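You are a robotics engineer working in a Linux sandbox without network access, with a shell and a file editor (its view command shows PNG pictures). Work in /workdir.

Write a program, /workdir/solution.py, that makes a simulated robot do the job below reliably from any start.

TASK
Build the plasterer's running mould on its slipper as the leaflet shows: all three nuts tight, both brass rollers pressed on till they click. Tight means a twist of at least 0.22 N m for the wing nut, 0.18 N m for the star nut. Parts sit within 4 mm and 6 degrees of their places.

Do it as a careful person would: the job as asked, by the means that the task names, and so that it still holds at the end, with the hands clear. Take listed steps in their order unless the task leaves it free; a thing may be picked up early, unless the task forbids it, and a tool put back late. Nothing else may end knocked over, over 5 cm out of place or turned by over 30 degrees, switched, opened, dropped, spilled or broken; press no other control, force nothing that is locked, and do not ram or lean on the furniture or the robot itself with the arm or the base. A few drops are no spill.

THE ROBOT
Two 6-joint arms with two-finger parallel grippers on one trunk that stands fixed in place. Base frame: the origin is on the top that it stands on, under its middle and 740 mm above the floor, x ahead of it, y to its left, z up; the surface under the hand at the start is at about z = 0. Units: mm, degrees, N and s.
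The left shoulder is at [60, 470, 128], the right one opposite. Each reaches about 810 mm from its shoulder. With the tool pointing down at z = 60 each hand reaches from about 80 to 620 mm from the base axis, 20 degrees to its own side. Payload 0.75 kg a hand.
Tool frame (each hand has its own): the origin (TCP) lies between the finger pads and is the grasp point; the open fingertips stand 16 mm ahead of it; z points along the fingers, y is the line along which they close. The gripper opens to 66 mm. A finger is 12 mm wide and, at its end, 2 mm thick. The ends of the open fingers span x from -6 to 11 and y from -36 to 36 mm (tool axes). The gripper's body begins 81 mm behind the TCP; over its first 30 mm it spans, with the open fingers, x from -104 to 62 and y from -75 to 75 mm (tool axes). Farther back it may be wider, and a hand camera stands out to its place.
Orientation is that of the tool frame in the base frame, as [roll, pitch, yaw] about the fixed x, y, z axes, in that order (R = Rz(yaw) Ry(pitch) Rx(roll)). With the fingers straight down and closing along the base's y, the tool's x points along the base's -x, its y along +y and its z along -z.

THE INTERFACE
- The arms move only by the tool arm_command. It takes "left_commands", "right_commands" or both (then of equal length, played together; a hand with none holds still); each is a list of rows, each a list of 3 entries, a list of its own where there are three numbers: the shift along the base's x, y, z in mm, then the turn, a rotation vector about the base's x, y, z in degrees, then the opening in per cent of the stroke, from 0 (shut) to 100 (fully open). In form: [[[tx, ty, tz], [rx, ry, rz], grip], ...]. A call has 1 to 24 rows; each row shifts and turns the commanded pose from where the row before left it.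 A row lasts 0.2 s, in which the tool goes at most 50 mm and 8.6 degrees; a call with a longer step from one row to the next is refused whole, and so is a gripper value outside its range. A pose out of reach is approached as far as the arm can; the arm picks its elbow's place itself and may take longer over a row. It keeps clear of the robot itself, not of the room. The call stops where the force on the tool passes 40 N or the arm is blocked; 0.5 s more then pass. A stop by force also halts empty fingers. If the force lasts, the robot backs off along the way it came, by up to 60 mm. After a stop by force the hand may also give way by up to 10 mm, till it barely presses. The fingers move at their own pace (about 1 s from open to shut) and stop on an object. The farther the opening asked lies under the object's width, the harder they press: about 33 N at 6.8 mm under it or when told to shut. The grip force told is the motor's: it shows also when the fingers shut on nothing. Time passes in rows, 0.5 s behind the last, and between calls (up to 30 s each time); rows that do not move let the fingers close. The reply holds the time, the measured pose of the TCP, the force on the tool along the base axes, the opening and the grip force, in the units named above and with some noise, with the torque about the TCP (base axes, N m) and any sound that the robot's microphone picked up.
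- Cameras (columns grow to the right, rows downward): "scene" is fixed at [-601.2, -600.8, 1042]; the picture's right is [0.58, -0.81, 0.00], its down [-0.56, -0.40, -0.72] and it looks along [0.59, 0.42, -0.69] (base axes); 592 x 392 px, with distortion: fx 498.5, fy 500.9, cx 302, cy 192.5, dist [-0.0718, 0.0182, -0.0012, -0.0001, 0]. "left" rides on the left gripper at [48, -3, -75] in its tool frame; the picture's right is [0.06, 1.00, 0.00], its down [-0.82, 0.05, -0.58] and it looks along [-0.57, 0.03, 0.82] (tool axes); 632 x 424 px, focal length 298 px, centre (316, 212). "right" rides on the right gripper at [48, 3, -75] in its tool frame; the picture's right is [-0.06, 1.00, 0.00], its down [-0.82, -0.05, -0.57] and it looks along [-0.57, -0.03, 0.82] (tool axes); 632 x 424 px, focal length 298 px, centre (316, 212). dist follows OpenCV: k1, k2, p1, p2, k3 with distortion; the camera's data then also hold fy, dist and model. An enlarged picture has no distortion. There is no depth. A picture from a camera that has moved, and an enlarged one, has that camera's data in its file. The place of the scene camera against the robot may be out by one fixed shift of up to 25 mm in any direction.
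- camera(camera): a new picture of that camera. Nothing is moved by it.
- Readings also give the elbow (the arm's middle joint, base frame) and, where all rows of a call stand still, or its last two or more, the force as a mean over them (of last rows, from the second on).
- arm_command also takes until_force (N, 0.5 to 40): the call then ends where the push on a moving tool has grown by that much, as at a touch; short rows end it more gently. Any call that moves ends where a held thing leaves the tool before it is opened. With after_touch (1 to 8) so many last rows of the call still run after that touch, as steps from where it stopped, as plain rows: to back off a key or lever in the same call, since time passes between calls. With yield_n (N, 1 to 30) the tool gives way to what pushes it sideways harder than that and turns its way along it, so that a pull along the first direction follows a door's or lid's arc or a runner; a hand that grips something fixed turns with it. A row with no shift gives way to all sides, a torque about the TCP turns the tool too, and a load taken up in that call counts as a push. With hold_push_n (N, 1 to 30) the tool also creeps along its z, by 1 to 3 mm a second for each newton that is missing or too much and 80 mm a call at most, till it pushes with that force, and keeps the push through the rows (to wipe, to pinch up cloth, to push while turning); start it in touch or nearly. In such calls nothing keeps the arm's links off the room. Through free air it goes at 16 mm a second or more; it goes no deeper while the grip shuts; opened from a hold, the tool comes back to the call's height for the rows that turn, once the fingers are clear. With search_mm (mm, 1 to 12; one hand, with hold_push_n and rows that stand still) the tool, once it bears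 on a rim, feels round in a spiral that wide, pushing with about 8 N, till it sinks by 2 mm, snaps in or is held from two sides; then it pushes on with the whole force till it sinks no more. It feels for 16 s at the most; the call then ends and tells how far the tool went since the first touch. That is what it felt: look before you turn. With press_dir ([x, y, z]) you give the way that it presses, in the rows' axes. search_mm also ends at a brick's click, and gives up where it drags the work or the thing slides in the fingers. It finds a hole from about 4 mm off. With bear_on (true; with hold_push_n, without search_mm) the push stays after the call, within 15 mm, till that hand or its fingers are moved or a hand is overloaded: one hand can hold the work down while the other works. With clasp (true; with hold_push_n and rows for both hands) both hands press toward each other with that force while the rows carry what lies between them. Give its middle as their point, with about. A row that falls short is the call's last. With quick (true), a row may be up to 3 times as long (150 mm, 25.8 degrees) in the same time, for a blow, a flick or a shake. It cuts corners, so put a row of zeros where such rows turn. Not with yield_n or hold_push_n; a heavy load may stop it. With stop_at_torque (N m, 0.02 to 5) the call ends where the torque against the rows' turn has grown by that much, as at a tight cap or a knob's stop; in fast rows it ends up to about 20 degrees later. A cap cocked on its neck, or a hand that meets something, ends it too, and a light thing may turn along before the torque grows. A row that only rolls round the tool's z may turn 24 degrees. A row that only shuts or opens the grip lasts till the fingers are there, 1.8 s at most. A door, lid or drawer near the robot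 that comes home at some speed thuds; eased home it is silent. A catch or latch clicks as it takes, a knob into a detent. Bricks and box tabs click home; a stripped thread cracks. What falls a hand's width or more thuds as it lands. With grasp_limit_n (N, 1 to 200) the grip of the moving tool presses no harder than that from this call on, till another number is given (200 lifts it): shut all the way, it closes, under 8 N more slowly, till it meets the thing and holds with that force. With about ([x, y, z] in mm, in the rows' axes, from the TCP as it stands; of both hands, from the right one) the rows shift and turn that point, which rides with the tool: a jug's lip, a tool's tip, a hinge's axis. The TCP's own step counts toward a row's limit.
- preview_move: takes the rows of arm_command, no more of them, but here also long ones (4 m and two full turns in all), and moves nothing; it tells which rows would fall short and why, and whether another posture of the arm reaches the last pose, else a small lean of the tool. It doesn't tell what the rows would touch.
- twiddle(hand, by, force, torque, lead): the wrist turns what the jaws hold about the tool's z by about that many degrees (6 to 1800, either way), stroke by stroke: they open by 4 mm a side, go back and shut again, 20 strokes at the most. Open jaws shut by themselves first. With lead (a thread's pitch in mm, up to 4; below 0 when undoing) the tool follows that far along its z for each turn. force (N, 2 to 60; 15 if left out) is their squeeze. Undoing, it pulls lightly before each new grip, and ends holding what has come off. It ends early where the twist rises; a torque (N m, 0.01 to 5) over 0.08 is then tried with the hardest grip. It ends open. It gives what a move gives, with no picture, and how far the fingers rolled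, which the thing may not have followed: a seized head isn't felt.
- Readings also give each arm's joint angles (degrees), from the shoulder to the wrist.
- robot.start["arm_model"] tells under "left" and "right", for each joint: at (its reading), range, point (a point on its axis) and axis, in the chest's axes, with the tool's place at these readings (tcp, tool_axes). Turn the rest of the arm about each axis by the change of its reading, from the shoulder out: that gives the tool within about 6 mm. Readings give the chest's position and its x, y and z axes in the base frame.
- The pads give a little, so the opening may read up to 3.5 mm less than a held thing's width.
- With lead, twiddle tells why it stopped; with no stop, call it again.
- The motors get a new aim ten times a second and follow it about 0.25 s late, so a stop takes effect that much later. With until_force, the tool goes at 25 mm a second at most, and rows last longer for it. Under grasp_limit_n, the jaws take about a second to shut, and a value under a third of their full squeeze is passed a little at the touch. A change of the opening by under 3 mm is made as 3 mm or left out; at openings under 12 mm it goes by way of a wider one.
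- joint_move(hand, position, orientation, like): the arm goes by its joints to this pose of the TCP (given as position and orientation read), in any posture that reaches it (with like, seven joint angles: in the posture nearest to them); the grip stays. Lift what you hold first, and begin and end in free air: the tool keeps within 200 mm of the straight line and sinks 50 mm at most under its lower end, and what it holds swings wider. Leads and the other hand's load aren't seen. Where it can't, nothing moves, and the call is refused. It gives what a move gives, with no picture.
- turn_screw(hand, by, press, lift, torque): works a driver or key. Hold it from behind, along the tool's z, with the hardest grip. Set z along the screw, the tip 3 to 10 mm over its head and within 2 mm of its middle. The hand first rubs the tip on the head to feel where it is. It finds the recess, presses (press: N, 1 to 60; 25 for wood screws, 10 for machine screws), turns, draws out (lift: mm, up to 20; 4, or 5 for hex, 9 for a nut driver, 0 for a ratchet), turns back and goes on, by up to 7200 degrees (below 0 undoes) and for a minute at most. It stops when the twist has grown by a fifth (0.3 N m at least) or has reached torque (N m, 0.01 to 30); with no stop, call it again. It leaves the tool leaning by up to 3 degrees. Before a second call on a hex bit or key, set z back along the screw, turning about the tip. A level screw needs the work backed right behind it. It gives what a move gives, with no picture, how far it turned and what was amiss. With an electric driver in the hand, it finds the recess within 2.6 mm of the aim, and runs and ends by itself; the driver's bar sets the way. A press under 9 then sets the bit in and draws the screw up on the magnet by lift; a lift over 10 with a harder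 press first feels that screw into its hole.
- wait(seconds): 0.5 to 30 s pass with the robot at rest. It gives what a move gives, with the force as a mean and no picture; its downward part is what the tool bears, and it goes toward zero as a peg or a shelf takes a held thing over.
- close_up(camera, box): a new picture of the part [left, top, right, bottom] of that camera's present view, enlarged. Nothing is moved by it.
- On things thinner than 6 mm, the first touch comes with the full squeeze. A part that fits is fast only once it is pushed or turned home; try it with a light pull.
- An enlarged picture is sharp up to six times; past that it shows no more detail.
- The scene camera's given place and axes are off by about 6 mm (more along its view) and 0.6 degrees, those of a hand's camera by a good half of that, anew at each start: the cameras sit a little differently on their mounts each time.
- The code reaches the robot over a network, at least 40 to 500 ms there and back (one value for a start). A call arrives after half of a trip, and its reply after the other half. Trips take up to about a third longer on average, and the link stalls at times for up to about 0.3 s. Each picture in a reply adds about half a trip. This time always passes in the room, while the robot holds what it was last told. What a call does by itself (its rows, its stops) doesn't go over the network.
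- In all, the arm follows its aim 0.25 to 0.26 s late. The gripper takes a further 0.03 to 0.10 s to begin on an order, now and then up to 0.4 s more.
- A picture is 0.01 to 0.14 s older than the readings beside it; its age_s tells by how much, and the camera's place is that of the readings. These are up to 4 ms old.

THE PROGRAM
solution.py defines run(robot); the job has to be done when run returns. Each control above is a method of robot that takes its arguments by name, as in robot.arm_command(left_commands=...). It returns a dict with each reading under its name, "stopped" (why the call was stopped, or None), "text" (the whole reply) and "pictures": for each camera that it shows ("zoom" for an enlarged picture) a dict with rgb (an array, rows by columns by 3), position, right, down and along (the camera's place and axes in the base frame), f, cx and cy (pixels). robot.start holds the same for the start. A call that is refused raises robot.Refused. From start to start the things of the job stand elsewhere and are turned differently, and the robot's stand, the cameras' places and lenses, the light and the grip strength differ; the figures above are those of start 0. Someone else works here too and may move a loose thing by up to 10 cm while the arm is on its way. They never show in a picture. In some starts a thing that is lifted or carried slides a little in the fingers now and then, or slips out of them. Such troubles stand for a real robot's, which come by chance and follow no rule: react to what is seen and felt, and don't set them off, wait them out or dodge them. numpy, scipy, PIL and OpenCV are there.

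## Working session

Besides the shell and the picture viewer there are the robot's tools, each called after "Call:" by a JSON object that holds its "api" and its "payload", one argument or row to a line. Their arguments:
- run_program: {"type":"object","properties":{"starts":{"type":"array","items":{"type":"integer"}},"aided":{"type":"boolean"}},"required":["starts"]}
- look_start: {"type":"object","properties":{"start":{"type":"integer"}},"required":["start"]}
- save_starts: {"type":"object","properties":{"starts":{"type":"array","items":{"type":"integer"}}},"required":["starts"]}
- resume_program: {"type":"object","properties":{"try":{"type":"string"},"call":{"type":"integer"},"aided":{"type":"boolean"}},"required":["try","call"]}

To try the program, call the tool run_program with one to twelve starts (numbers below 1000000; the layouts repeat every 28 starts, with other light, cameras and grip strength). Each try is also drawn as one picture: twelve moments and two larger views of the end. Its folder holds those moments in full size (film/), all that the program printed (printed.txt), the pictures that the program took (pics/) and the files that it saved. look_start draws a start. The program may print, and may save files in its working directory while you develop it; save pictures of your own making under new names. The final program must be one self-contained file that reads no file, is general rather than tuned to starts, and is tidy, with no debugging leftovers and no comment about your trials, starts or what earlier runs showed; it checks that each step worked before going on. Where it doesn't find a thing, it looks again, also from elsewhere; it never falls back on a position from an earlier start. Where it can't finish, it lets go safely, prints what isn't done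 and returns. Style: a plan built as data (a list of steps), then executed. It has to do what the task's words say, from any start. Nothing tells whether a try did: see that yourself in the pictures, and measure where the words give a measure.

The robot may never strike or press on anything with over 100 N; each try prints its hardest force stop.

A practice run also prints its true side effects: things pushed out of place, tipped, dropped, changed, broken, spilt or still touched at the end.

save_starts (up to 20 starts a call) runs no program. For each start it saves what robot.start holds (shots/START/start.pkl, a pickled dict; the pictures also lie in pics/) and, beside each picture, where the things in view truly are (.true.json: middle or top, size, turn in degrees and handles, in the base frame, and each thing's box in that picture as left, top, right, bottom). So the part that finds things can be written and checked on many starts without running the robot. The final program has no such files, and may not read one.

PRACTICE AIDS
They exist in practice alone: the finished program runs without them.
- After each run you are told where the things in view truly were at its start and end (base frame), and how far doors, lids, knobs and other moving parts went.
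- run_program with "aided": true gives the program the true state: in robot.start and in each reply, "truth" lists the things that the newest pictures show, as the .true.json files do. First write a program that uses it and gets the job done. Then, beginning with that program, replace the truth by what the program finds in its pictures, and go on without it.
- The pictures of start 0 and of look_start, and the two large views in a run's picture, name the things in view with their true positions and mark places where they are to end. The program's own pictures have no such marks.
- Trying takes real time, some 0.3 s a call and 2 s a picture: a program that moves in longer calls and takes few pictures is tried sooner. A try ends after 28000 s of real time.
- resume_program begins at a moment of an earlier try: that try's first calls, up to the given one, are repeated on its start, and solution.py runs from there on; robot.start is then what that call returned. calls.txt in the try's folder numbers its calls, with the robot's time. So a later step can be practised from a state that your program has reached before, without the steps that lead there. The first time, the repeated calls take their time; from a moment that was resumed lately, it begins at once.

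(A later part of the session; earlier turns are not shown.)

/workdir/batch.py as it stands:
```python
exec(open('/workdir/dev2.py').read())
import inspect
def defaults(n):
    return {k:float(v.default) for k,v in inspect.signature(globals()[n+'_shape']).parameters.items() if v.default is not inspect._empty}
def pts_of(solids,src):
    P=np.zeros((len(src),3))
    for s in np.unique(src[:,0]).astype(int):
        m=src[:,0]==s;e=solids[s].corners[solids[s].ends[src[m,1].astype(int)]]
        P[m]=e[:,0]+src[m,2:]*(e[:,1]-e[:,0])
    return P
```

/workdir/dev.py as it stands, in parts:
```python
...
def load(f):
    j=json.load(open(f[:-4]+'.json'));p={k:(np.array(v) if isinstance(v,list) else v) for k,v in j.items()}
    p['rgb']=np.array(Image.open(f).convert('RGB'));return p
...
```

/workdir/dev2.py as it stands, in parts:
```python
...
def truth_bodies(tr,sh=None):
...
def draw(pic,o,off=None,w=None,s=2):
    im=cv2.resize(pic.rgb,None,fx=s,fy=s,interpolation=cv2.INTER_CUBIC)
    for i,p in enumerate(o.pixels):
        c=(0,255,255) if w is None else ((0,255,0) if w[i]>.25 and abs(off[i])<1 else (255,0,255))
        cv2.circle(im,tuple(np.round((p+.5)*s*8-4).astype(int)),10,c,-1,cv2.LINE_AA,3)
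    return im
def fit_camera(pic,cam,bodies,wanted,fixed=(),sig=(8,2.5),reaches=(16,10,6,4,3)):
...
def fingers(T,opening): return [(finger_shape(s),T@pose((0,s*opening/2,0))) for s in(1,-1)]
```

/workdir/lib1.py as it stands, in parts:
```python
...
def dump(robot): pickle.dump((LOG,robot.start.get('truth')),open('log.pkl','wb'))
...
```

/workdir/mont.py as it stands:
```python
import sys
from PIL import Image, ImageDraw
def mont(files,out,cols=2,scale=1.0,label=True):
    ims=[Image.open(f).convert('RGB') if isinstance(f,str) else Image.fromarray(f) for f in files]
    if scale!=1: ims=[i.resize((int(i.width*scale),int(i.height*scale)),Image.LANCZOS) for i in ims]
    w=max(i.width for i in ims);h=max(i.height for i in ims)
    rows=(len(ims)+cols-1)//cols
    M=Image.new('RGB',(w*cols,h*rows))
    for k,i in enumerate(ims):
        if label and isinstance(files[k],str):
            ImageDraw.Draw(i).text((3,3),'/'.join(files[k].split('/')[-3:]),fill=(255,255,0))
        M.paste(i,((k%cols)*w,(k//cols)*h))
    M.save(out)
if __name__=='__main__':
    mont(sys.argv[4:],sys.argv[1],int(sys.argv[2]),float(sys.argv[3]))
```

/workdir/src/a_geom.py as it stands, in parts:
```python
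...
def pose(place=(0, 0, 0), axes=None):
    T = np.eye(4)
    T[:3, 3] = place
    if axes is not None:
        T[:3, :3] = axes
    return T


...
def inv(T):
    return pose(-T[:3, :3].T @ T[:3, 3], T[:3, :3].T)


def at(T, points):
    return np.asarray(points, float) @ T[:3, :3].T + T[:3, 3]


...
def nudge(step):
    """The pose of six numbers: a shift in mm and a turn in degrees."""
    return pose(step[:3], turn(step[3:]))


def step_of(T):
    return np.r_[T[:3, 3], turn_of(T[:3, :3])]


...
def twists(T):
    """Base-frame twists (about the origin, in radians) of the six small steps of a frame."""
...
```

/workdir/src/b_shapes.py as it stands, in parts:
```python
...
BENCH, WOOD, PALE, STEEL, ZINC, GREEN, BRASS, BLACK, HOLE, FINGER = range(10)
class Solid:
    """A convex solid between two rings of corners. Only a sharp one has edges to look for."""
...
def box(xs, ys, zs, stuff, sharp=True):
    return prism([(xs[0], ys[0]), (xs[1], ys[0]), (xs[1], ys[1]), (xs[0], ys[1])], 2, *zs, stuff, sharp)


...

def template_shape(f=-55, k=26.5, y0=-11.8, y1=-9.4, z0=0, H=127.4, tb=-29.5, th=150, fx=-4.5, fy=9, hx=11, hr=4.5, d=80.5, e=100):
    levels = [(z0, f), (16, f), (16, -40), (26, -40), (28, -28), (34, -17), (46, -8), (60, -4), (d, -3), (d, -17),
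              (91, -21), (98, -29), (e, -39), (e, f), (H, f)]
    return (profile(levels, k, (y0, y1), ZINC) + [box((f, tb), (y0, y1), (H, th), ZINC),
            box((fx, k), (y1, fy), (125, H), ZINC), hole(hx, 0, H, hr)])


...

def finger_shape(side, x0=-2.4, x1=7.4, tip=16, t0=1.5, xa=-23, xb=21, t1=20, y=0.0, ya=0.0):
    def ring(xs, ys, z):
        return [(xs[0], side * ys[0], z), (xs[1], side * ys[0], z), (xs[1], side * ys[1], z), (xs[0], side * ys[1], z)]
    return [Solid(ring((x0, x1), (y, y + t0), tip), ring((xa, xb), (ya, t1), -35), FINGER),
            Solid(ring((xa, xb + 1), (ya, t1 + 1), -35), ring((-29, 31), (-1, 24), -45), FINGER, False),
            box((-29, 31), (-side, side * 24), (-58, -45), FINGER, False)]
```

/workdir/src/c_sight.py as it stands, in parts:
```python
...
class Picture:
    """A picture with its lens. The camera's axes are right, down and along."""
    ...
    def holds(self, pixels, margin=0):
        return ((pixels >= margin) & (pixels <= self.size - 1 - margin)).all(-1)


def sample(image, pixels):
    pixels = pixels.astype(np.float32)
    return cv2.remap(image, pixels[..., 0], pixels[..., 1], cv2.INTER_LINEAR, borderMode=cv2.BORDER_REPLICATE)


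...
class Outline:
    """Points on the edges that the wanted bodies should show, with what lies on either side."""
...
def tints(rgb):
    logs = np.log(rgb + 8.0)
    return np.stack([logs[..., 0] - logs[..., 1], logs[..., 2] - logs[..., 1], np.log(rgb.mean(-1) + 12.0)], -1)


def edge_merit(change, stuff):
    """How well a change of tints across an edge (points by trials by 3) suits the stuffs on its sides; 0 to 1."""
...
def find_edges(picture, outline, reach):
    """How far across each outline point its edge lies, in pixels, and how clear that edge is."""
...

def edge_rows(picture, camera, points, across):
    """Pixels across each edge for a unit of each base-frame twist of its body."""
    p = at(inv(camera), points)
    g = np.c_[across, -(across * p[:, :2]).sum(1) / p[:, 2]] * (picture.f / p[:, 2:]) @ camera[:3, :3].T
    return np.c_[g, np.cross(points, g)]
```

View /workdir/v/a.png

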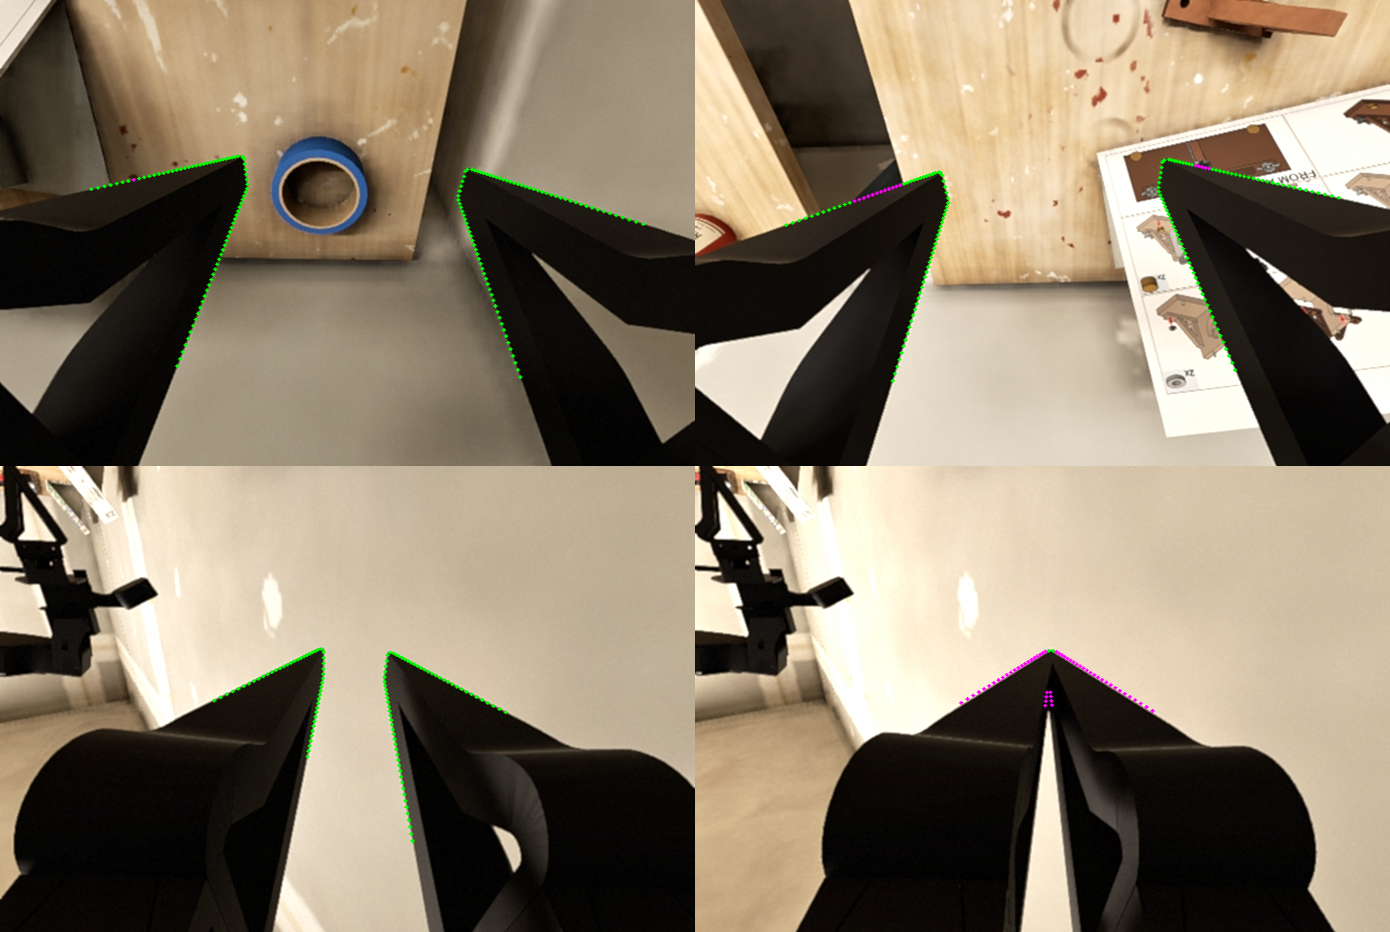

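```bash
cd /workdir; python3 - <<'E'
import re
s=open('src/b_shapes.py').read()
s=s.replace("x0=-2.4, x1=7.4, tip=16, t0=1.5, xa=-23, xb=21, t1=20, y=0.0, ya=0.0","x0=-1.84, x1=8.15, tip=15.5, t0=1.37, xa=-20.2, xb=18.35, t1=23.5, y=0.0, ya=5.1")
s=s.replace("""            Solid(ring((xa, xb + 1), (ya, t1 + 1), -35), ring((-29, 31), (-1, 24), -45), FINGER, False),
            box((-29, 31), (-side, side * 24), (-58, -45), FINGER, False)]""","""            Solid(ring((xa, xb), (ya, t1), -35), ring((-24, 27), (4, 27), -43), FINGER, False),
            Solid(ring((-24, 27), (4, 27), -43), ring((-28, 30), (4, 28), -58), FINGER, False)]""")
s=s.replace("Solid(ring((x0, x1), (y, y + t0), tip), ring((xa, xb), (ya, t1), -35), FINGER),","Solid(ring((x0, x1), (y, y + t0), tip), ring((xa, xb), (ya, t1), -35), FINGER),")
open('src/b_shapes.py','w').write(s)
s=open('src/c_sight.py').read()
s=s[:s.index('def edge_rows')]+'''def pixel_rows(picture, camera, points):
    """How each point's column and row change with each base-frame twist of its body."""
    p = at(inv(camera), points)
    g = (np.eye(3)[:2] - (p[:, :2] / p[:, 2:])[:, :, None] * Z) * (picture.f / p[:, 2, None, None]) @ camera[:3, :3].T
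    return np.concatenate([g, np.cross(points[:, None], g)], 2)


def edge_rows(picture, camera, points, across):
    return np.einsum("ni,nij->nj", across, pixel_rows(picture, camera, points))


def seek(picture, outline, spread, rng, tries=1500):
    """The best match of an outline whose pixels move by spread @ z, for z of unit variance: an annealed search."""
    chosen = rng.permutation(len(outline.pixels))[:220]
    pixels, across, stuff = outline.pixels[chosen, None], outline.across[chosen, None], outline.stuff[chosen]
    _, sizes, ways = np.linalg.svd(spread[chosen].reshape(2 * len(chosen), -1), full_matrices=False)
    sizes = sizes / np.sqrt(len(chosen))
    ways, sizes = ways[sizes > 0.3][:9], sizes[sizes > 0.3][:9]
    if not len(sizes):
        return np.zeros(spread.shape[2])
    basis = spread[chosen] @ ways.T
    z = rng.normal(size=(2 * tries, len(sizes))) * 1.15
    z[0] = 0
    gaps = np.geomspace(max(sizes[0] / 3.5, 2.0), 1.3, 6)
    for gap in gaps:
        tint = tints(cv2.GaussianBlur(picture.smooth, (0, 0), 0.45 * gap))
        spots = pixels + (basis @ z.T).transpose(0, 2, 1)
        merit = edge_merit(sample(tint, spots + gap * across) - sample(tint, spots - gap * across), stuff)
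        score = np.where(picture.holds(spots), merit, 0.3).mean(0) - 0.004 * (z ** 2).sum(1)
        best = z[np.argsort(-score)[:tries // 25]]
        jitter = np.minimum(0.8 * gap / sizes, 0.7) * rng.uniform(0.15, 1, (tries, 1))
        z = np.vstack([best, best[rng.integers(len(best), size=tries)] + rng.normal(size=(tries, len(sizes))) * jitter])
    return best[0] @ ways
'''
open('src/c_sight.py','w').write(s)
E
cat >> dev2.py <<'E'
RNG=np.random.default_rng(0)
def global_camera(pic,cam,bodies,wanted,F=lambda c:[],sig=(7,2.3)):
    S=np.diag([sig[0]]*3+[sig[1]]*3)
    for k in (1,.35):
        o=Outline(pic,cam,bodies+F(cam),wanted,8)
        if len(o.points)<20: return cam,o,None,None
        z=seek(pic,o,-pixel_rows(pic,cam,o.points)@twists(cam)@S*k,RNG)
        cam=cam@nudge(S@z*k)
    return fit_camera(pic,cam,bodies,wanted,F(cam),sig,(5,4,3))
def mount_of(pic,Tt,op):
    M=inv(Tt)@pic.told;b=fingers(np.eye(4),op)
    return global_camera(pic,M,b,[0,1],sig=(3.5,.3))[0]
E
cat > prep.py <<'E'
exec(open('/workdir/batch.py').read())
import os
def rd(r,side): return pose(r[side+'_position'],Rotation.from_euler('xyz',r[side+'_orientation'],degrees=True).as_matrix())
V=[]
for run in sys.argv[2:]:
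    s=int(run.split('start')[1]);st=pickle.load(open(f'shots/{s}/start.pkl','rb'));tr=json.load(open(f'shots/{s}/pics/000_scene.true.json'))['things']
    names,bodies=truth_bodies(tr);M={};M0={}
    for side in('left','right'):
        pic=Picture(st['pictures'][side]);M[side]=mount_of(pic,rd(st,side),66.1);M0[side]=inv(rd(st,side))@pic.told
    L=pickle.load(open(f'runs/{run}/log.pkl','rb'));L=L[0] if isinstance(L,tuple) else L
    last={}
    for l in L:
        if l[0]=='pic': side=l[1];p=l[2] if isinstance(l[2],dict) else list(l[3]['pictures'].values())[0]
        elif l[0]=='zoom': side=l[1];p=l[3]['pictures']['zoom']
        else: continue
        pic=Picture(p)
        if side=='scene': F=lambda c:[];cam=pic.told;sig=(10,.4)
        else: F=lambda c:fingers(c@inv(M[side]),66.1);cam=pic.told@inv(M0[side])@M[side];sig=(7,2.3)
        if side in last and np.allclose(last[side][0],pic.told,atol=.5) : cam=last[side][1];sig=(1.5,.15)
        cam,o,off,w=global_camera(pic,cam,bodies,range(len(bodies)),F,sig)
        if off is None: continue
        q=((w>.25)&(abs(off)<1.2*max(1,pic.f/600))).mean()
        if pic.f<300 or side=='scene' and side not in last: last[side]=(pic.told,cam)
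        V.append(dict(run=run,s=s,side=side,p=p,cam=cam,q=q,M=M.get(side),M0=M0.get(side),n=len(off)))
    print(run,[(v['n'],round(float(v['q']),2)) for v in V if v['run']==run],flush=True)
pickle.dump(V,open(sys.argv[1],'wb'))
E
export OMP_NUM_THREADS=1 OPENBLAS_NUM_THREADS=1; time (python3 prep.py v1.pkl 007_start2 004_start2 006_start0 > p1.txt & python3 prep.py v2.pkl 007_start5 007_start9 006_start10 > p2.txt; wait); cat p1.txt p2.txt | sed 's/), (/ /g; s/, /:/g'
```

```text
007_start2 [(483:0.7 519:0.62 736:0.66 741:0.72 675:0.73 517:0.69 586:0.59 728:0.67 645:0.68 606:0.69 438:0.66 670:0.64 688:0.75 563:0.63 457:0.64 1002:0.61 478:0.72 443:0.69 718:0.66 545:0.68 523:0.68 881:0.65 490:0.7 730:0.72 622:0.69 660:0.71 631:0.61 359:0.74 546:0.68 371:0.68 423:0.78 540:0.71 350:0.54 793:0.67 550:0.72 521:0.69 722:0.62 412:0.71 547:0.66 691:0.67 485:0.7 475:0.59 482:0.86 607:0.6 359:0.71 578:0.76 373:0.55 539:0.66 201:0.68 201:0.67 200:0.65 555:0.51 646:0.36 456:0.51 416:0.63 449:0.5 429:0.52 518:0.51 292:0.43 183:0.84)]
004_start2 [(461:0.59 612:0.5 864:0.62 411:0.64 759:0.47 851:0.61 428:0.52 519:0.52 467:0.61 665:0.57 711:0.59 882:0.62 741:0.48 830:0.65 801:0.67 714:0.63 747:0.64 872:0.58 662:0.69 733:0.6 140:0.89 480:0.56 535:0.5 318:0.66 470:0.66 419:0.59 293:0.69 628:0.71 621:0.72 619:0.71 612:0.72 435:0.64 274:0.72 526:0.72 467:0.58 723:0.55 597:0.71 263:0.96 655:0.55 355:0.55 255:0.68 487:0.73 539:0.73 750:0.69 628:0.72 587:0.7 448:0.54 391:0.62 590:0.73 449:0.55 393:0.62 101:0.73 592:0.74 450:0.53 596:0.73)]
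006_start0 [(924:0.74 982:0.51 673:0.46 668:0.87 739:0.69 350:0.97 644:0.43 799:0.79 637:0.51 312:0.42)]
007_start5 [(471:0.67 376:0.73 504:0.69 351:0.74 293:0.81 685:0.65 683:0.55 630:0.65 312:0.75 593:0.74 579:0.66 400:0.75 563:0.61 462:0.66 524:0.67 542:0.76 516:0.65 478:0.68 637:0.67 449:0.69 534:0.69 601:0.7 300:0.76 289:0.76 560:0.73 509:0.63 684:0.63 382:0.82 607:0.65 568:0.64 372:0.74 504:0.74 598:0.68 266:0.78 623:0.63 673:0.7 687:0.71 352:0.71 350:0.7 556:0.61 473:0.73 442:0.63 658:0.55 702:0.67 326:0.81 309:0.8 383:0.74 391:0.75)]
007_start9 [(665:0.65 364:0.75 422:0.8 475:0.76 361:0.72 433:0.74 603:0.71 631:0.73 534:0.82 757:0.69 709:0.71 377:0.7 612:0.72 422:0.78 362:0.72 563:0.65 468:0.76 466:0.77 878:0.65 815:0.63 935:0.64 558:0.7 385:0.7 705:0.57 630:0.75 510:0.65 690:0.59 788:0.75 456:0.79 599:0.78 604:0.61 613:0.77 439:0.69 894:0.72 562:0.67 780:0.71 583:0.52 557:0.76 632:0.69 842:0.71 491:0.73 859:0.63 811:0.76 678:0.67 735:0.72 620:0.7 784:0.71 386:0.73)]
006_start10 [(864:0.87 1017:0.7 724:0.72 1025:0.66 646:0.57 753:0.83 810:0.46 735:0.59 785:0.62 764:0.65)]
real	1m13.920s
user	2m9.787s
sys	0m5.366s
```

```bash
cd /workdir; cat > shapefit.py <<'E'
exec(open('/workdir/batch.py').read())
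V=pickle.load(open('v1.pkl','rb'))+pickle.load(open('v2.pkl','rb'))
for v in V: v['pic']=Picture(v['p'])
kinds='slipper stock template brace washer wing star roller tray socket hanger'.split()
par={k:defaults(k) for k in kinds};p0={k:dict(v) for k,v in par.items()}
FIX={('slipper','L'),('slipper','W'),('slipper','sh'),('stock','L'),('stock','td'),('stock','tx'),('brace','L'),('brace','H'),('washer','h'),('star','dome'),('template','z0')}
pk=[(k,n) for k in kinds for n in par[k] if (k,n) not in FIX];pi={a:i for i,a in enumerate(pk)}
obj={};obj0={};oi={};N=len(pk)
for s in set(v['s'] for v in V):
    names,b=truth_bodies(json.load(open(f'shots/{s}/pics/000_scene.true.json'))['things']);obj[s]=[[n,x[1]] for n,x in zip(names,b)];obj0[s]=[x[1] for x in b]
    for j,n in enumerate(names):
        key=(n,) if n in('stock','template','tray','socket','hanger') else (s,j)
        if key not in oi: oi[key]=N;N+=3
        obj[s][j].append(oi[key])
D=[0,1,5]
for it,reach in enumerate((5,5,4,4,3,3,3)):
    sh={k:globals()[k+'_shape'](**par[k]) for k in kinds};sh2={(k,n):globals()[k+'_shape'](**{**par[k],n:par[k][n]+.01}) for k,n in pk}
    H=np.zeros((N,N));g=np.zeros(N);back=[];qs=[]
    for v in V:
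        pic=v['pic'];cam=v['cam'];b=[(sh[n],T) for n,T,_ in obj[v['s']]];zf=max(1,pic.f/700)**.7
        F=[] if v['side']=='scene' else fingers(cam@inv(v['M']),66.1)
        o=Outline(pic,cam,b+F,range(len(b)))
        if len(o.points)<30: back.append(None);continue
        off,w=find_edges(pic,o,int(reach*zf));E=edge_rows(pic,cam,o.points,o.across);J=np.zeros((len(off),N));Jc=-E@twists(cam)
        for j,(n,T,i) in enumerate(obj[v['s']]):
            m=o.body==j
            if not m.any(): continue
            J[m,i:i+3]=(E[m]@twists(T))[:,D];P0=pts_of(sh[n],o.source[m]);El=E[m,:3]@T[:3,:3]
            for q in par[n]:
                if (n,q) in pi and len(sh2[n,q])==len(sh[n]): J[m,pi[n,q]]=((pts_of(sh2[n,q],o.source[m])-P0)*El).sum(1)/.01
        sc=reach*zf/3.5;ww=w/(1+(off/sc)**2)**2/sc**2;v['q']=((w>.25)&(abs(off)<1.0*zf)).mean();qs.append(v['q'])
        Pi=np.diag([1/15**2]*3+[1/(.6 if v['side']=='scene' else 4)**2]*3)
        A=Jc.T@(Jc*ww[:,None])+Pi;Bm=Jc.T@(J*ww[:,None]);gc=Jc.T@(ww*off)+Pi@step_of(inv(cam)@pic.told);Ai=np.linalg.inv(A)
        H+=J.T@(J*ww[:,None])-Bm.T@Ai@Bm;g+=J.T@(ww*off)-Bm.T@Ai@gc;back.append((Ai,Bm,gc))
    for (k,n),i in pi.items(): H[i,i]+=1/1.5**2;g[i]+=(p0[k][n]-par[k][n])/1.5**2*.2
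    seen=set()
    for s in obj:
        for (n,T,i),T0 in zip(obj[s],obj0[s]):
            if i in seen: continue
            seen.add(i);w=1/np.array([.01,.01,.01] if n=='stock' else [3,3,.01] if n in('tray',) else [.01]*3 if n in('socket','hanger','template') else [.4,.4,.4])**2
            H[i:i+3,i:i+3]+=np.diag(w);g[i:i+3]+=w*step_of(inv(T)@T0)[D]
    d=np.linalg.solve(H,g);sd=np.sqrt(np.diag(np.linalg.inv(H)))
    for (k,n),i in pi.items(): par[k][n]+=np.clip(d[i]*1.3,-2,2)
    for s in obj:
        for e in obj[s]: st=np.zeros(6);st[D]=d[e[2]:e[2]+3];e[1]=e[1]@nudge(st)
    for v,bk in zip(V,back):
        if bk: v['cam']=v['cam']@nudge(bk[0]@(bk[2]-bk[1]@d))
    print(it,np.mean(qs).round(3),np.sort(qs)[:6].round(2),flush=True)
for k in kinds: print(k,', '.join(f"{n}={x:.2f}"+(f"(±{sd[pi[k,n]]:.1f})" if (k,n) in pi and sd[pi[k,n]]>.15 else '') for n,x in par[k].items()))
print([ (n,step_of(T).round(1)) for n,T,_ in obj[2] if n=='tray'])
for v in V: del v['pic']
pickle.dump((V,obj,par),open('fit.pkl','wb'))
E
export OMP_NUM_THREADS=1 OPENBLAS_NUM_THREADS=1; time python3 shapefit.py
```

```text
0 0.599 [0.28 0.31 0.32 0.32 0.32 0.33]
1 0.656 [0.36 0.37 0.38 0.39 0.4  0.41]
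2 0.69 [0.37 0.42 0.43 0.44 0.47 0.48]
3 0.695 [0.39 0.46 0.48 0.49 0.5  0.5 ]
4 0.718 [0.38 0.49 0.51 0.52 0.52 0.52]
5 0.722 [0.41 0.5  0.5  0.51 0.52 0.53]
6 0.725 [0.38 0.49 0.5  0.51 0.53 0.53]
slipper L=140.00, W=58.00, H=21.35, mx=25.40, my=9.39, mc=-0.12, sx=41.75, sy=106.91, sr=3.42, sh=53.00, dy=43.72, dr=3.52, dh=38.26, px=-50.19, py=115.07, pr=2.79, ph=34.82
stock L=55.00, T=8.94, H=124.50, sx=12.20, sr=2.96, sh=139.60, tx=25.00, td=18.00, a=17.19, b=-35.93, c=27.46, d=82.33, e=102.28
template f=-55.15, k=25.88, y0=-12.03, y1=-9.46, z0=0.00, H=125.32, tb=-30.11, th=148.85, fx=-4.16, fy=9.06, hx=11.59, hr=3.94, d=79.74, e=99.50
brace L=56.00, W=13.94, F=11.37, T=7.80, H=95.00, U=42.50, a=-15.59, b=3.62, c=67.89, d=94.91, h1=22.15, h2=-41.15, hr=4.52
washer r=11.07, h=5.00, hr=5.17
wing r=7.58, h=10.92, hr=4.23, t=1.84, w=20.58, top=22.43, a=12.09, b=18.56, c=18.76(±0.2), d=14.76(±0.4), e=10.76(±0.3), f=3.01(±0.2)
star r=7.53, h=17.33, top=26.36, c=0.55, l=15.70, core=16.11, dome=29.00
roller r=11.95, h=15.57, top=18.00(±1.5), tr=5.00(±1.5)
tray W=63.20, L=74.57, H=6.99, px=-31.22, py=39.87, pr=7.42, ph=15.23, qr=2.46, qh=24.21(±0.2)
socket L=62.08, W=25.89, H=20.71
hanger x0=-26.86(±0.3), x1=49.19, y0=-20.72(±0.4), y1=36.84(±0.2), H=8.08(±0.2), a=-60.34, b=32.58(±0.3), c=-22.10, d=-6.13, e=12.30, f=-3.72, g=25.62, w=9.10
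[('tray', array([  43.1, -300.3,    0. ,    0. ,    0. ,   -0. ]))]
real	1m12.563s
user	1m10.457s
sys	0m1.121s
```

```bash
cd /workdir; cat > ov.py <<'E'
exec(open('/workdir/batch.py').read())
V,obj,par=pickle.load(open('fit.pkl','rb'))
def show(v,s=1,usepar=True):
    pic=Picture(v['p']);b=[(globals()[n+'_shape'](**(par[n] if usepar else {})),T) for n,T,_ in obj[v['s']]]
    F=[] if v['side']=='scene' else fingers(v['cam']@inv(v['M']),66.1)
    o=Outline(pic,v['cam'],b+F,range(len(b)),7);return draw(pic,o,*find_edges(pic,o,4),s)
E
python3 - <<'E'
exec(open('ov.py').read())
Zs=[v for v in V if v['p']['f']>900]
print([(i,v['run'][2]+'_'+str(v['s']),int(v['p']['f'])) for i,v in enumerate(Zs)])
r4=[v for v in Zs if v['run']=='004_start2'];r7=[v for v in Zs if v['run']=='007_start2'];r10=[v for v in Zs if v['run']=='006_start10']
sel=[v for v in r4 if v['side']=='right'][:3]+[r7[0],r7[2],r7[4]]+[r10[2],r10[8],r10[4]]
mont([show(v) for v in sel],'v/a.png',3)
E
```

```text
[(0, '7_2', 1709), (1, '7_2', 1728), (2, '7_2', 1757), (3, '7_2', 1774), (4, '7_2', 1774), (5, '7_2', 1791), (6, '4_2', 1314), (7, '4_2', 1287), (8, '4_2', 1253), (9, '4_2', 1190), (10, '4_2', 1467), (11, '4_2', 1457), (12, '4_2', 1774), (13, '4_2', 1777), (14, '4_2', 1580), (15, '4_2', 1371), (16, '4_2', 1593), (17, '4_2', 1362), (18, '4_2', 1679), (19, '4_2', 1593), (20, '6_0', 1687), (21, '6_0', 2967), (22, '6_0', 2947), (23, '6_0', 2948), (24, '6_0', 2926), (25, '6_0', 2939), (26, '6_0', 2944), (27, '6_0', 2959), (28, '6_0', 2954), (29, '6_0', 2934), (30, '6_10', 1298), (31, '6_10', 2529), (32, '6_10', 2662), (33, '6_10', 2510), (34, '6_10', 2638), (35, '6_10', 2635), (36, '6_10', 2649), (37, '6_10', 2667), (38, '6_10', 2680), (39, '6_10', 2669)]
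```

View /workdir/v/a.png

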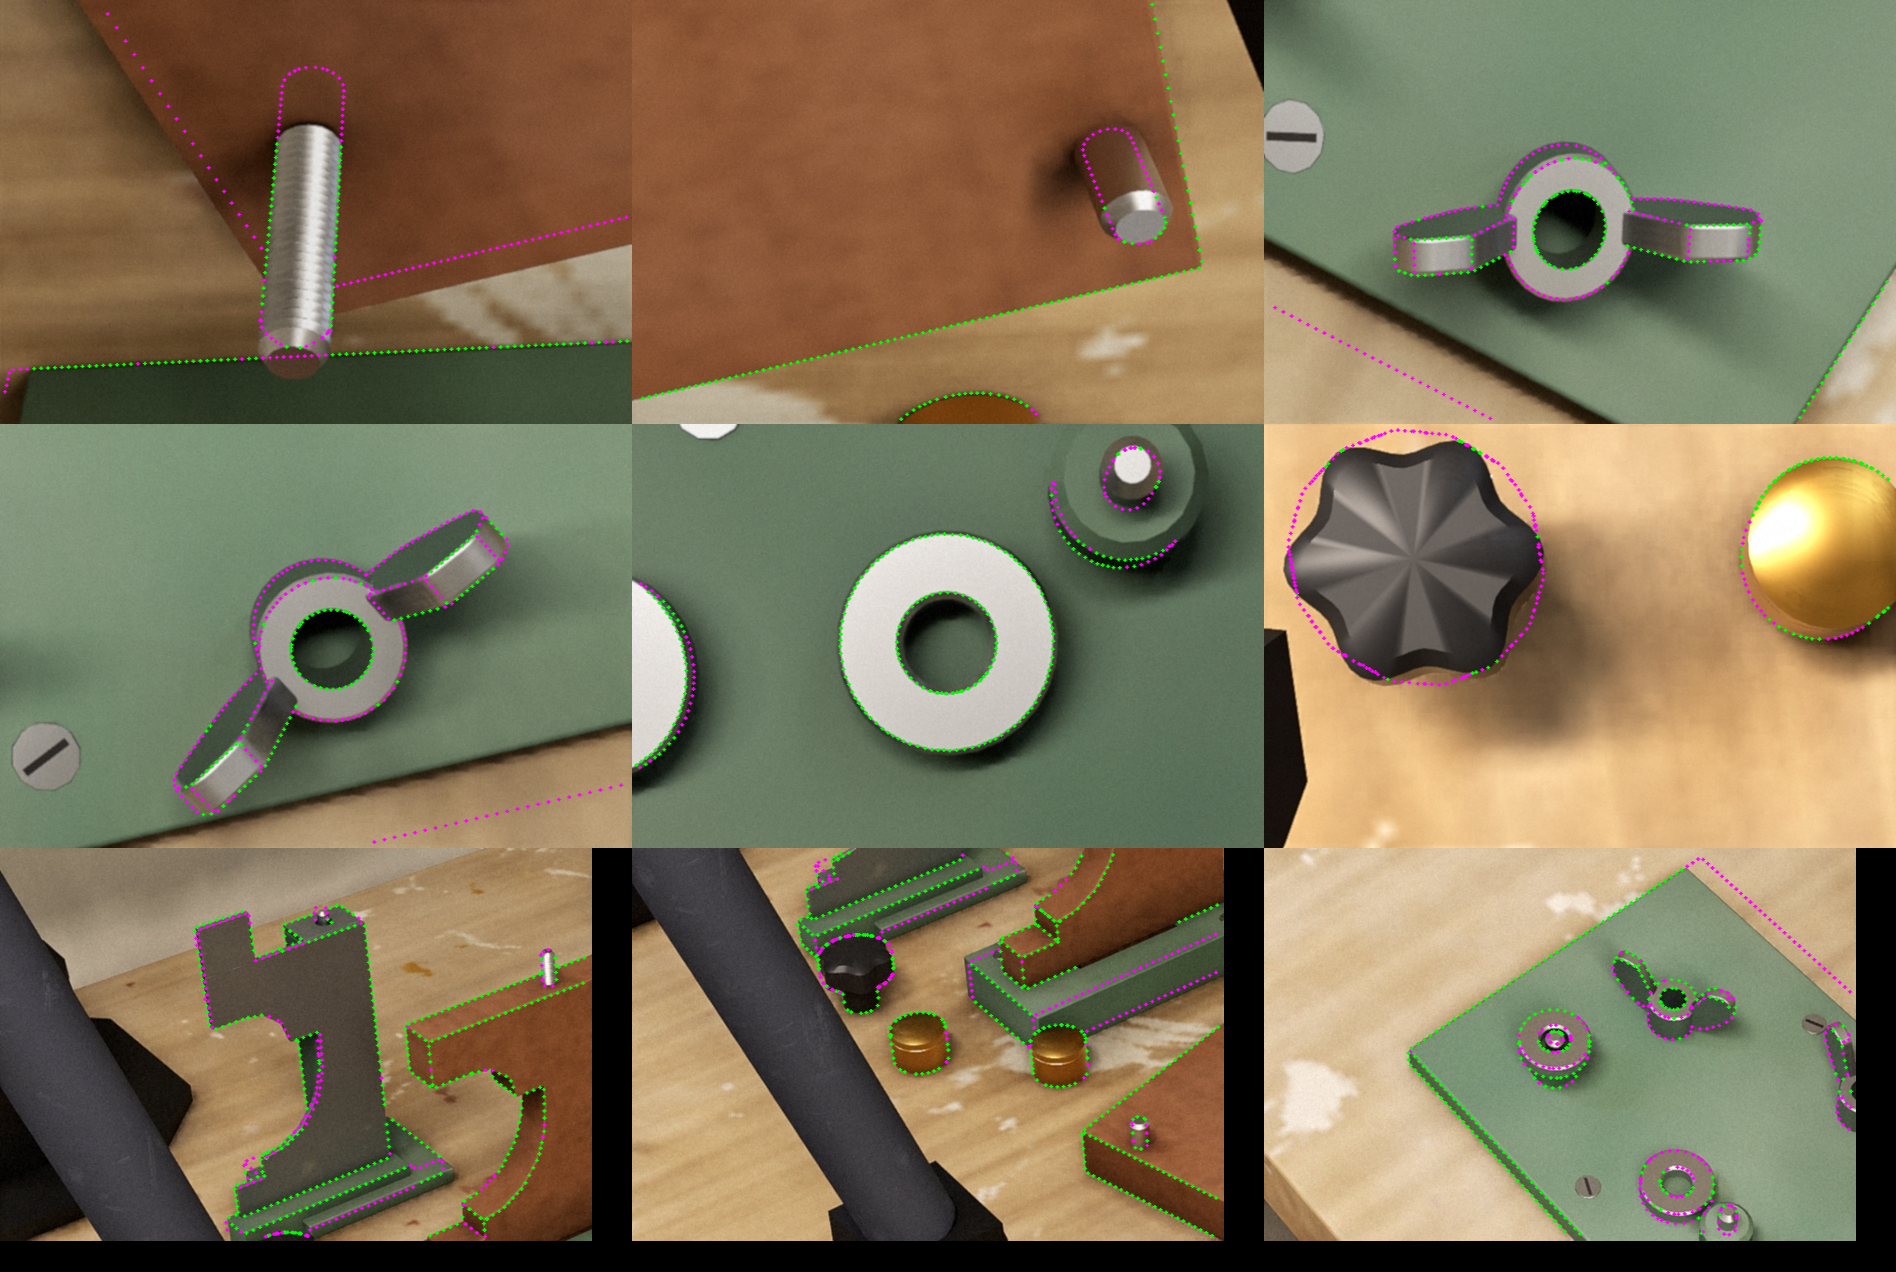

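```bash
cd /workdir && ls -la . src runs && cat src/a_geom.py
```

```text
.:
total 358960
drwxr-xr-x  8 agent agent      4096 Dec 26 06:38 .
drwxr-xr-x 22 root  root       4096 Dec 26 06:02 ..
-rw-r--r--  1 agent agent       446 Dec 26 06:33 batch.py
-rw-r--r--  1 agent agent      1482 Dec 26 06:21 dev.py
-rw-r--r--  1 agent agent      3332 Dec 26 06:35 dev2.py
-rw-r--r--  1 agent agent 183740918 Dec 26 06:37 fit.pkl
-rw-r--r--  1 agent agent      2945 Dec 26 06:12 lib0.py
-rw-r--r--  1 agent agent      2085 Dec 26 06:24 lib1.py
-rw-r--r--  1 agent agent       754 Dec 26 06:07 mont.py
-rw-r--r--  1 agent agent       382 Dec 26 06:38 ov.py
-rw-r--r--  1 agent agent      1653 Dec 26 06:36 p1.txt
-rw-r--r--  1 agent agent      1407 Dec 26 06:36 p2.txt
drwxr-xr-x  2 agent agent      4096 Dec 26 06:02 pics
-rw-r--r--  1 agent agent      1635 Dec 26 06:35 prep.py
drwxr-xr-x 12 agent agent      4096 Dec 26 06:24 runs
-rw-r--r--  1 agent agent      3521 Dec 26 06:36 shapefit.py
drwxr-xr-x 16 agent agent      4096 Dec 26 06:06 shots
-rw-r--r--  1 agent agent      8376 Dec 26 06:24 solution.py
drwxr-xr-x  2 agent agent      4096 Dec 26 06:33 src
drwxr-xr-x  3 agent agent      4096 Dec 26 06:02 start0
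drwxr-xr-x  2 agent agent      4096 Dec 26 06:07 v
-rw-r--r--  1 agent agent  99504200 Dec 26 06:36 v1.pkl
-rw-r--r--  1 agent agent  84218835 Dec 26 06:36 v2.pkl

runs:
total 48
drwxr-xr-x 12 agent agent 4096 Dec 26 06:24 .
drwxr-xr-x  8 agent agent 4096 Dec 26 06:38 ..
drwxr-xr-x  4 agent agent 4096 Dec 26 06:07 002_start0
drwxr-xr-x  4 agent agent 4096 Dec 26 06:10 003_start2
drwxr-xr-x  4 agent agent 4096 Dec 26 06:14 004_start2
drwxr-xr-x  4 agent agent 4096 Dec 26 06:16 005_start2
drwxr-xr-x  4 agent agent 4096 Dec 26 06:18 006_start0
drwxr-xr-x  4 agent agent 4096 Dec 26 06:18 006_start10
drwxr-xr-x  4 agent agent 4096 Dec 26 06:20 006_start2
drwxr-xr-x  4 agent agent 4096 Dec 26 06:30 007_start2
drwxr-xr-x  4 agent agent 4096 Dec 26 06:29 007_start5
drwxr-xr-x  4 agent agent 4096 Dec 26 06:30 007_start9

src:
total 36
drwxr-xr-x 2 agent agent 4096 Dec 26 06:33 .
drwxr-xr-x 8 agent agent 4096 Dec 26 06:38 ..
-rw-r--r-- 1 agent agent 4131 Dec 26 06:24 a_geom.py
-rw-r--r-- 1 agent agent 6891 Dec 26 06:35 b_shapes.py
-rw-r--r-- 1 agent agent 9604 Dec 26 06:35 c_sight.py
import numpy as np
import cv2
from scipy import ndimage
from scipy.spatial.transform import Rotation

X, Y, Z = np.eye(3)


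# ---------------------------------------------------------------- geometry

def turn(vector):
    """Rotation matrix of a rotation vector in degrees."""
    return Rotation.from_rotvec(np.array(vector, float), degrees=True).as_matrix()


def turn_of(matrix):
    """Rotation vector in degrees of a rotation matrix."""
    return Rotation.from_matrix(matrix).as_rotvec(degrees=True)


def pose(place=(0, 0, 0), axes=None):
    T = np.eye(4)
    T[:3, 3] = place
    if axes is not None:
        T[:3, :3] = axes
    return T


def flat(x, y, z=0.0, heading=0.0):
    """An upright pose."""
    return pose((x, y, z), turn(Z * heading))


def inv(T):
    return pose(-T[:3, :3].T @ T[:3, 3], T[:3, :3].T)


def at(T, points):
    return np.asarray(points, float) @ T[:3, :3].T + T[:3, 3]


def moved(T, shift):
    return pose(T[:3, 3] + shift, T[:3, :3])


def nudge(step):
    """The pose of six numbers: a shift in mm and a turn in degrees."""
    return pose(step[:3], turn(step[3:]))


def step_of(T):
    return np.r_[T[:3, 3], turn_of(T[:3, :3])]


def blend(A, B, share):
    return pose(A[:3, 3] + share * (B[:3, 3] - A[:3, 3]),
                turn(share * turn_of(B[:3, :3] @ A[:3, :3].T)) @ A[:3, :3])


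def norm(v):
    return float(np.linalg.norm(v))


def unit(v):
    return v / np.maximum(np.linalg.norm(v, axis=-1, keepdims=True), 1e-9)


def wrap(angle, period=360.0):
    return (angle + period / 2) % period - period / 2


def bearing(v):
    return float(np.degrees(np.arctan2(v[1], v[0])))


def heading_of(T):
    return bearing(T[:3, 1]) - 90


def tilt_of(T):
    return float(np.degrees(np.arccos(np.clip(abs(T[2, 2]), 0, 1))))


def downward(heading, lean=0.0, roll=0.0):
    """Tool axes with the fingers down and the camera looking along the heading.
    A positive lean swings the fingertips back, towards the camera's side."""
    return turn(Z * heading) @ turn(X * roll) @ turn(Y * (lean + 180))


def twists(T):
    """Base-frame twists (about the origin, in radians) of the six small steps of a frame."""
    R = T[:3, :3]
    G = np.zeros((6, 6))
    G[:3, :3] = R
    G[3:, 3:] = np.radians(R)
    G[:3, 3:] = np.cross(T[:3, 3], G[3:, 3:].T).T
    return G


# ---------------------------------------------------------------- the arms' kinematics

UPPER_ARM = np.array([60.0, 0.0, 300.0])
FOREARM, HAND_LENGTH = 300.0, 199.7
JOINT_LOW = np.array([-75.0, -98.0, 20.0, -170.0, 8.0, -168.0])
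JOINT_HIGH = np.array([75.0, 66.0, 172.0, 170.0, 122.0, 168.0])


def forward(shoulder, q):
    """The tool's pose, and each joint's point and axis."""
    R1 = turn(Z * q[0])
    elbow = shoulder + R1 @ turn(Y * q[1]) @ UPPER_ARM
    R3 = R1 @ turn(Y * (q[1] + q[2] - 90))
    wrist = elbow + R3[:, 0] * FOREARM
    R5 = R3 @ turn(X * q[3]) @ turn(Y * q[4])
    T = pose(wrist + R5[:, 0] * HAND_LENGTH, R5 @ turn(X * q[5]) @ turn(Y * 90))
    points = np.array([shoulder, shoulder, elbow, wrist, wrist, wrist])
    axes = np.array([Z, R1[:, 1], R1[:, 1], R3[:, 0], R5[:, 1], R5[:, 0]])
    return T, points, axes


def inverse(shoulder, T):
    """The joint angles of a tool pose; out of reach, the arm is stretched towards it."""
    w = T[:3, 3] - T[:3, 2] * HAND_LENGTH - shoulder
    swing, far, upper = bearing(w), norm(w), norm(UPPER_ARM)
    inner = np.degrees(np.arccos(np.clip((upper ** 2 + far ** 2 - FOREARM ** 2) / (2 * upper * far), -1, 1)))
    bend = np.degrees(np.arccos(np.clip((far ** 2 - upper ** 2 - FOREARM ** 2) / (2 * upper * FOREARM), -1, 1)))
    crank = bearing(UPPER_ARM[[2, 0]])
    lift, elbow = bearing((w[2], norm(w[:2]))) - inner - crank, bend + crank
    M = (turn(Z * swing) @ turn(Y * (lift + elbow - 90))).T @ T[:3, :3] @ turn(Y * -90)
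    pitch = np.degrees(np.arccos(np.clip(M[0, 0], -1, 1)))
    return np.array([swing, lift, elbow, bearing((-M[2, 0], M[1, 0])), pitch, bearing((M[0, 2], M[0, 1]))])


def joint_room(q):
    """Degrees left to the nearest joint limit."""
    return float(min((q - JOINT_LOW).min(), (JOINT_HIGH - q).min()))
```

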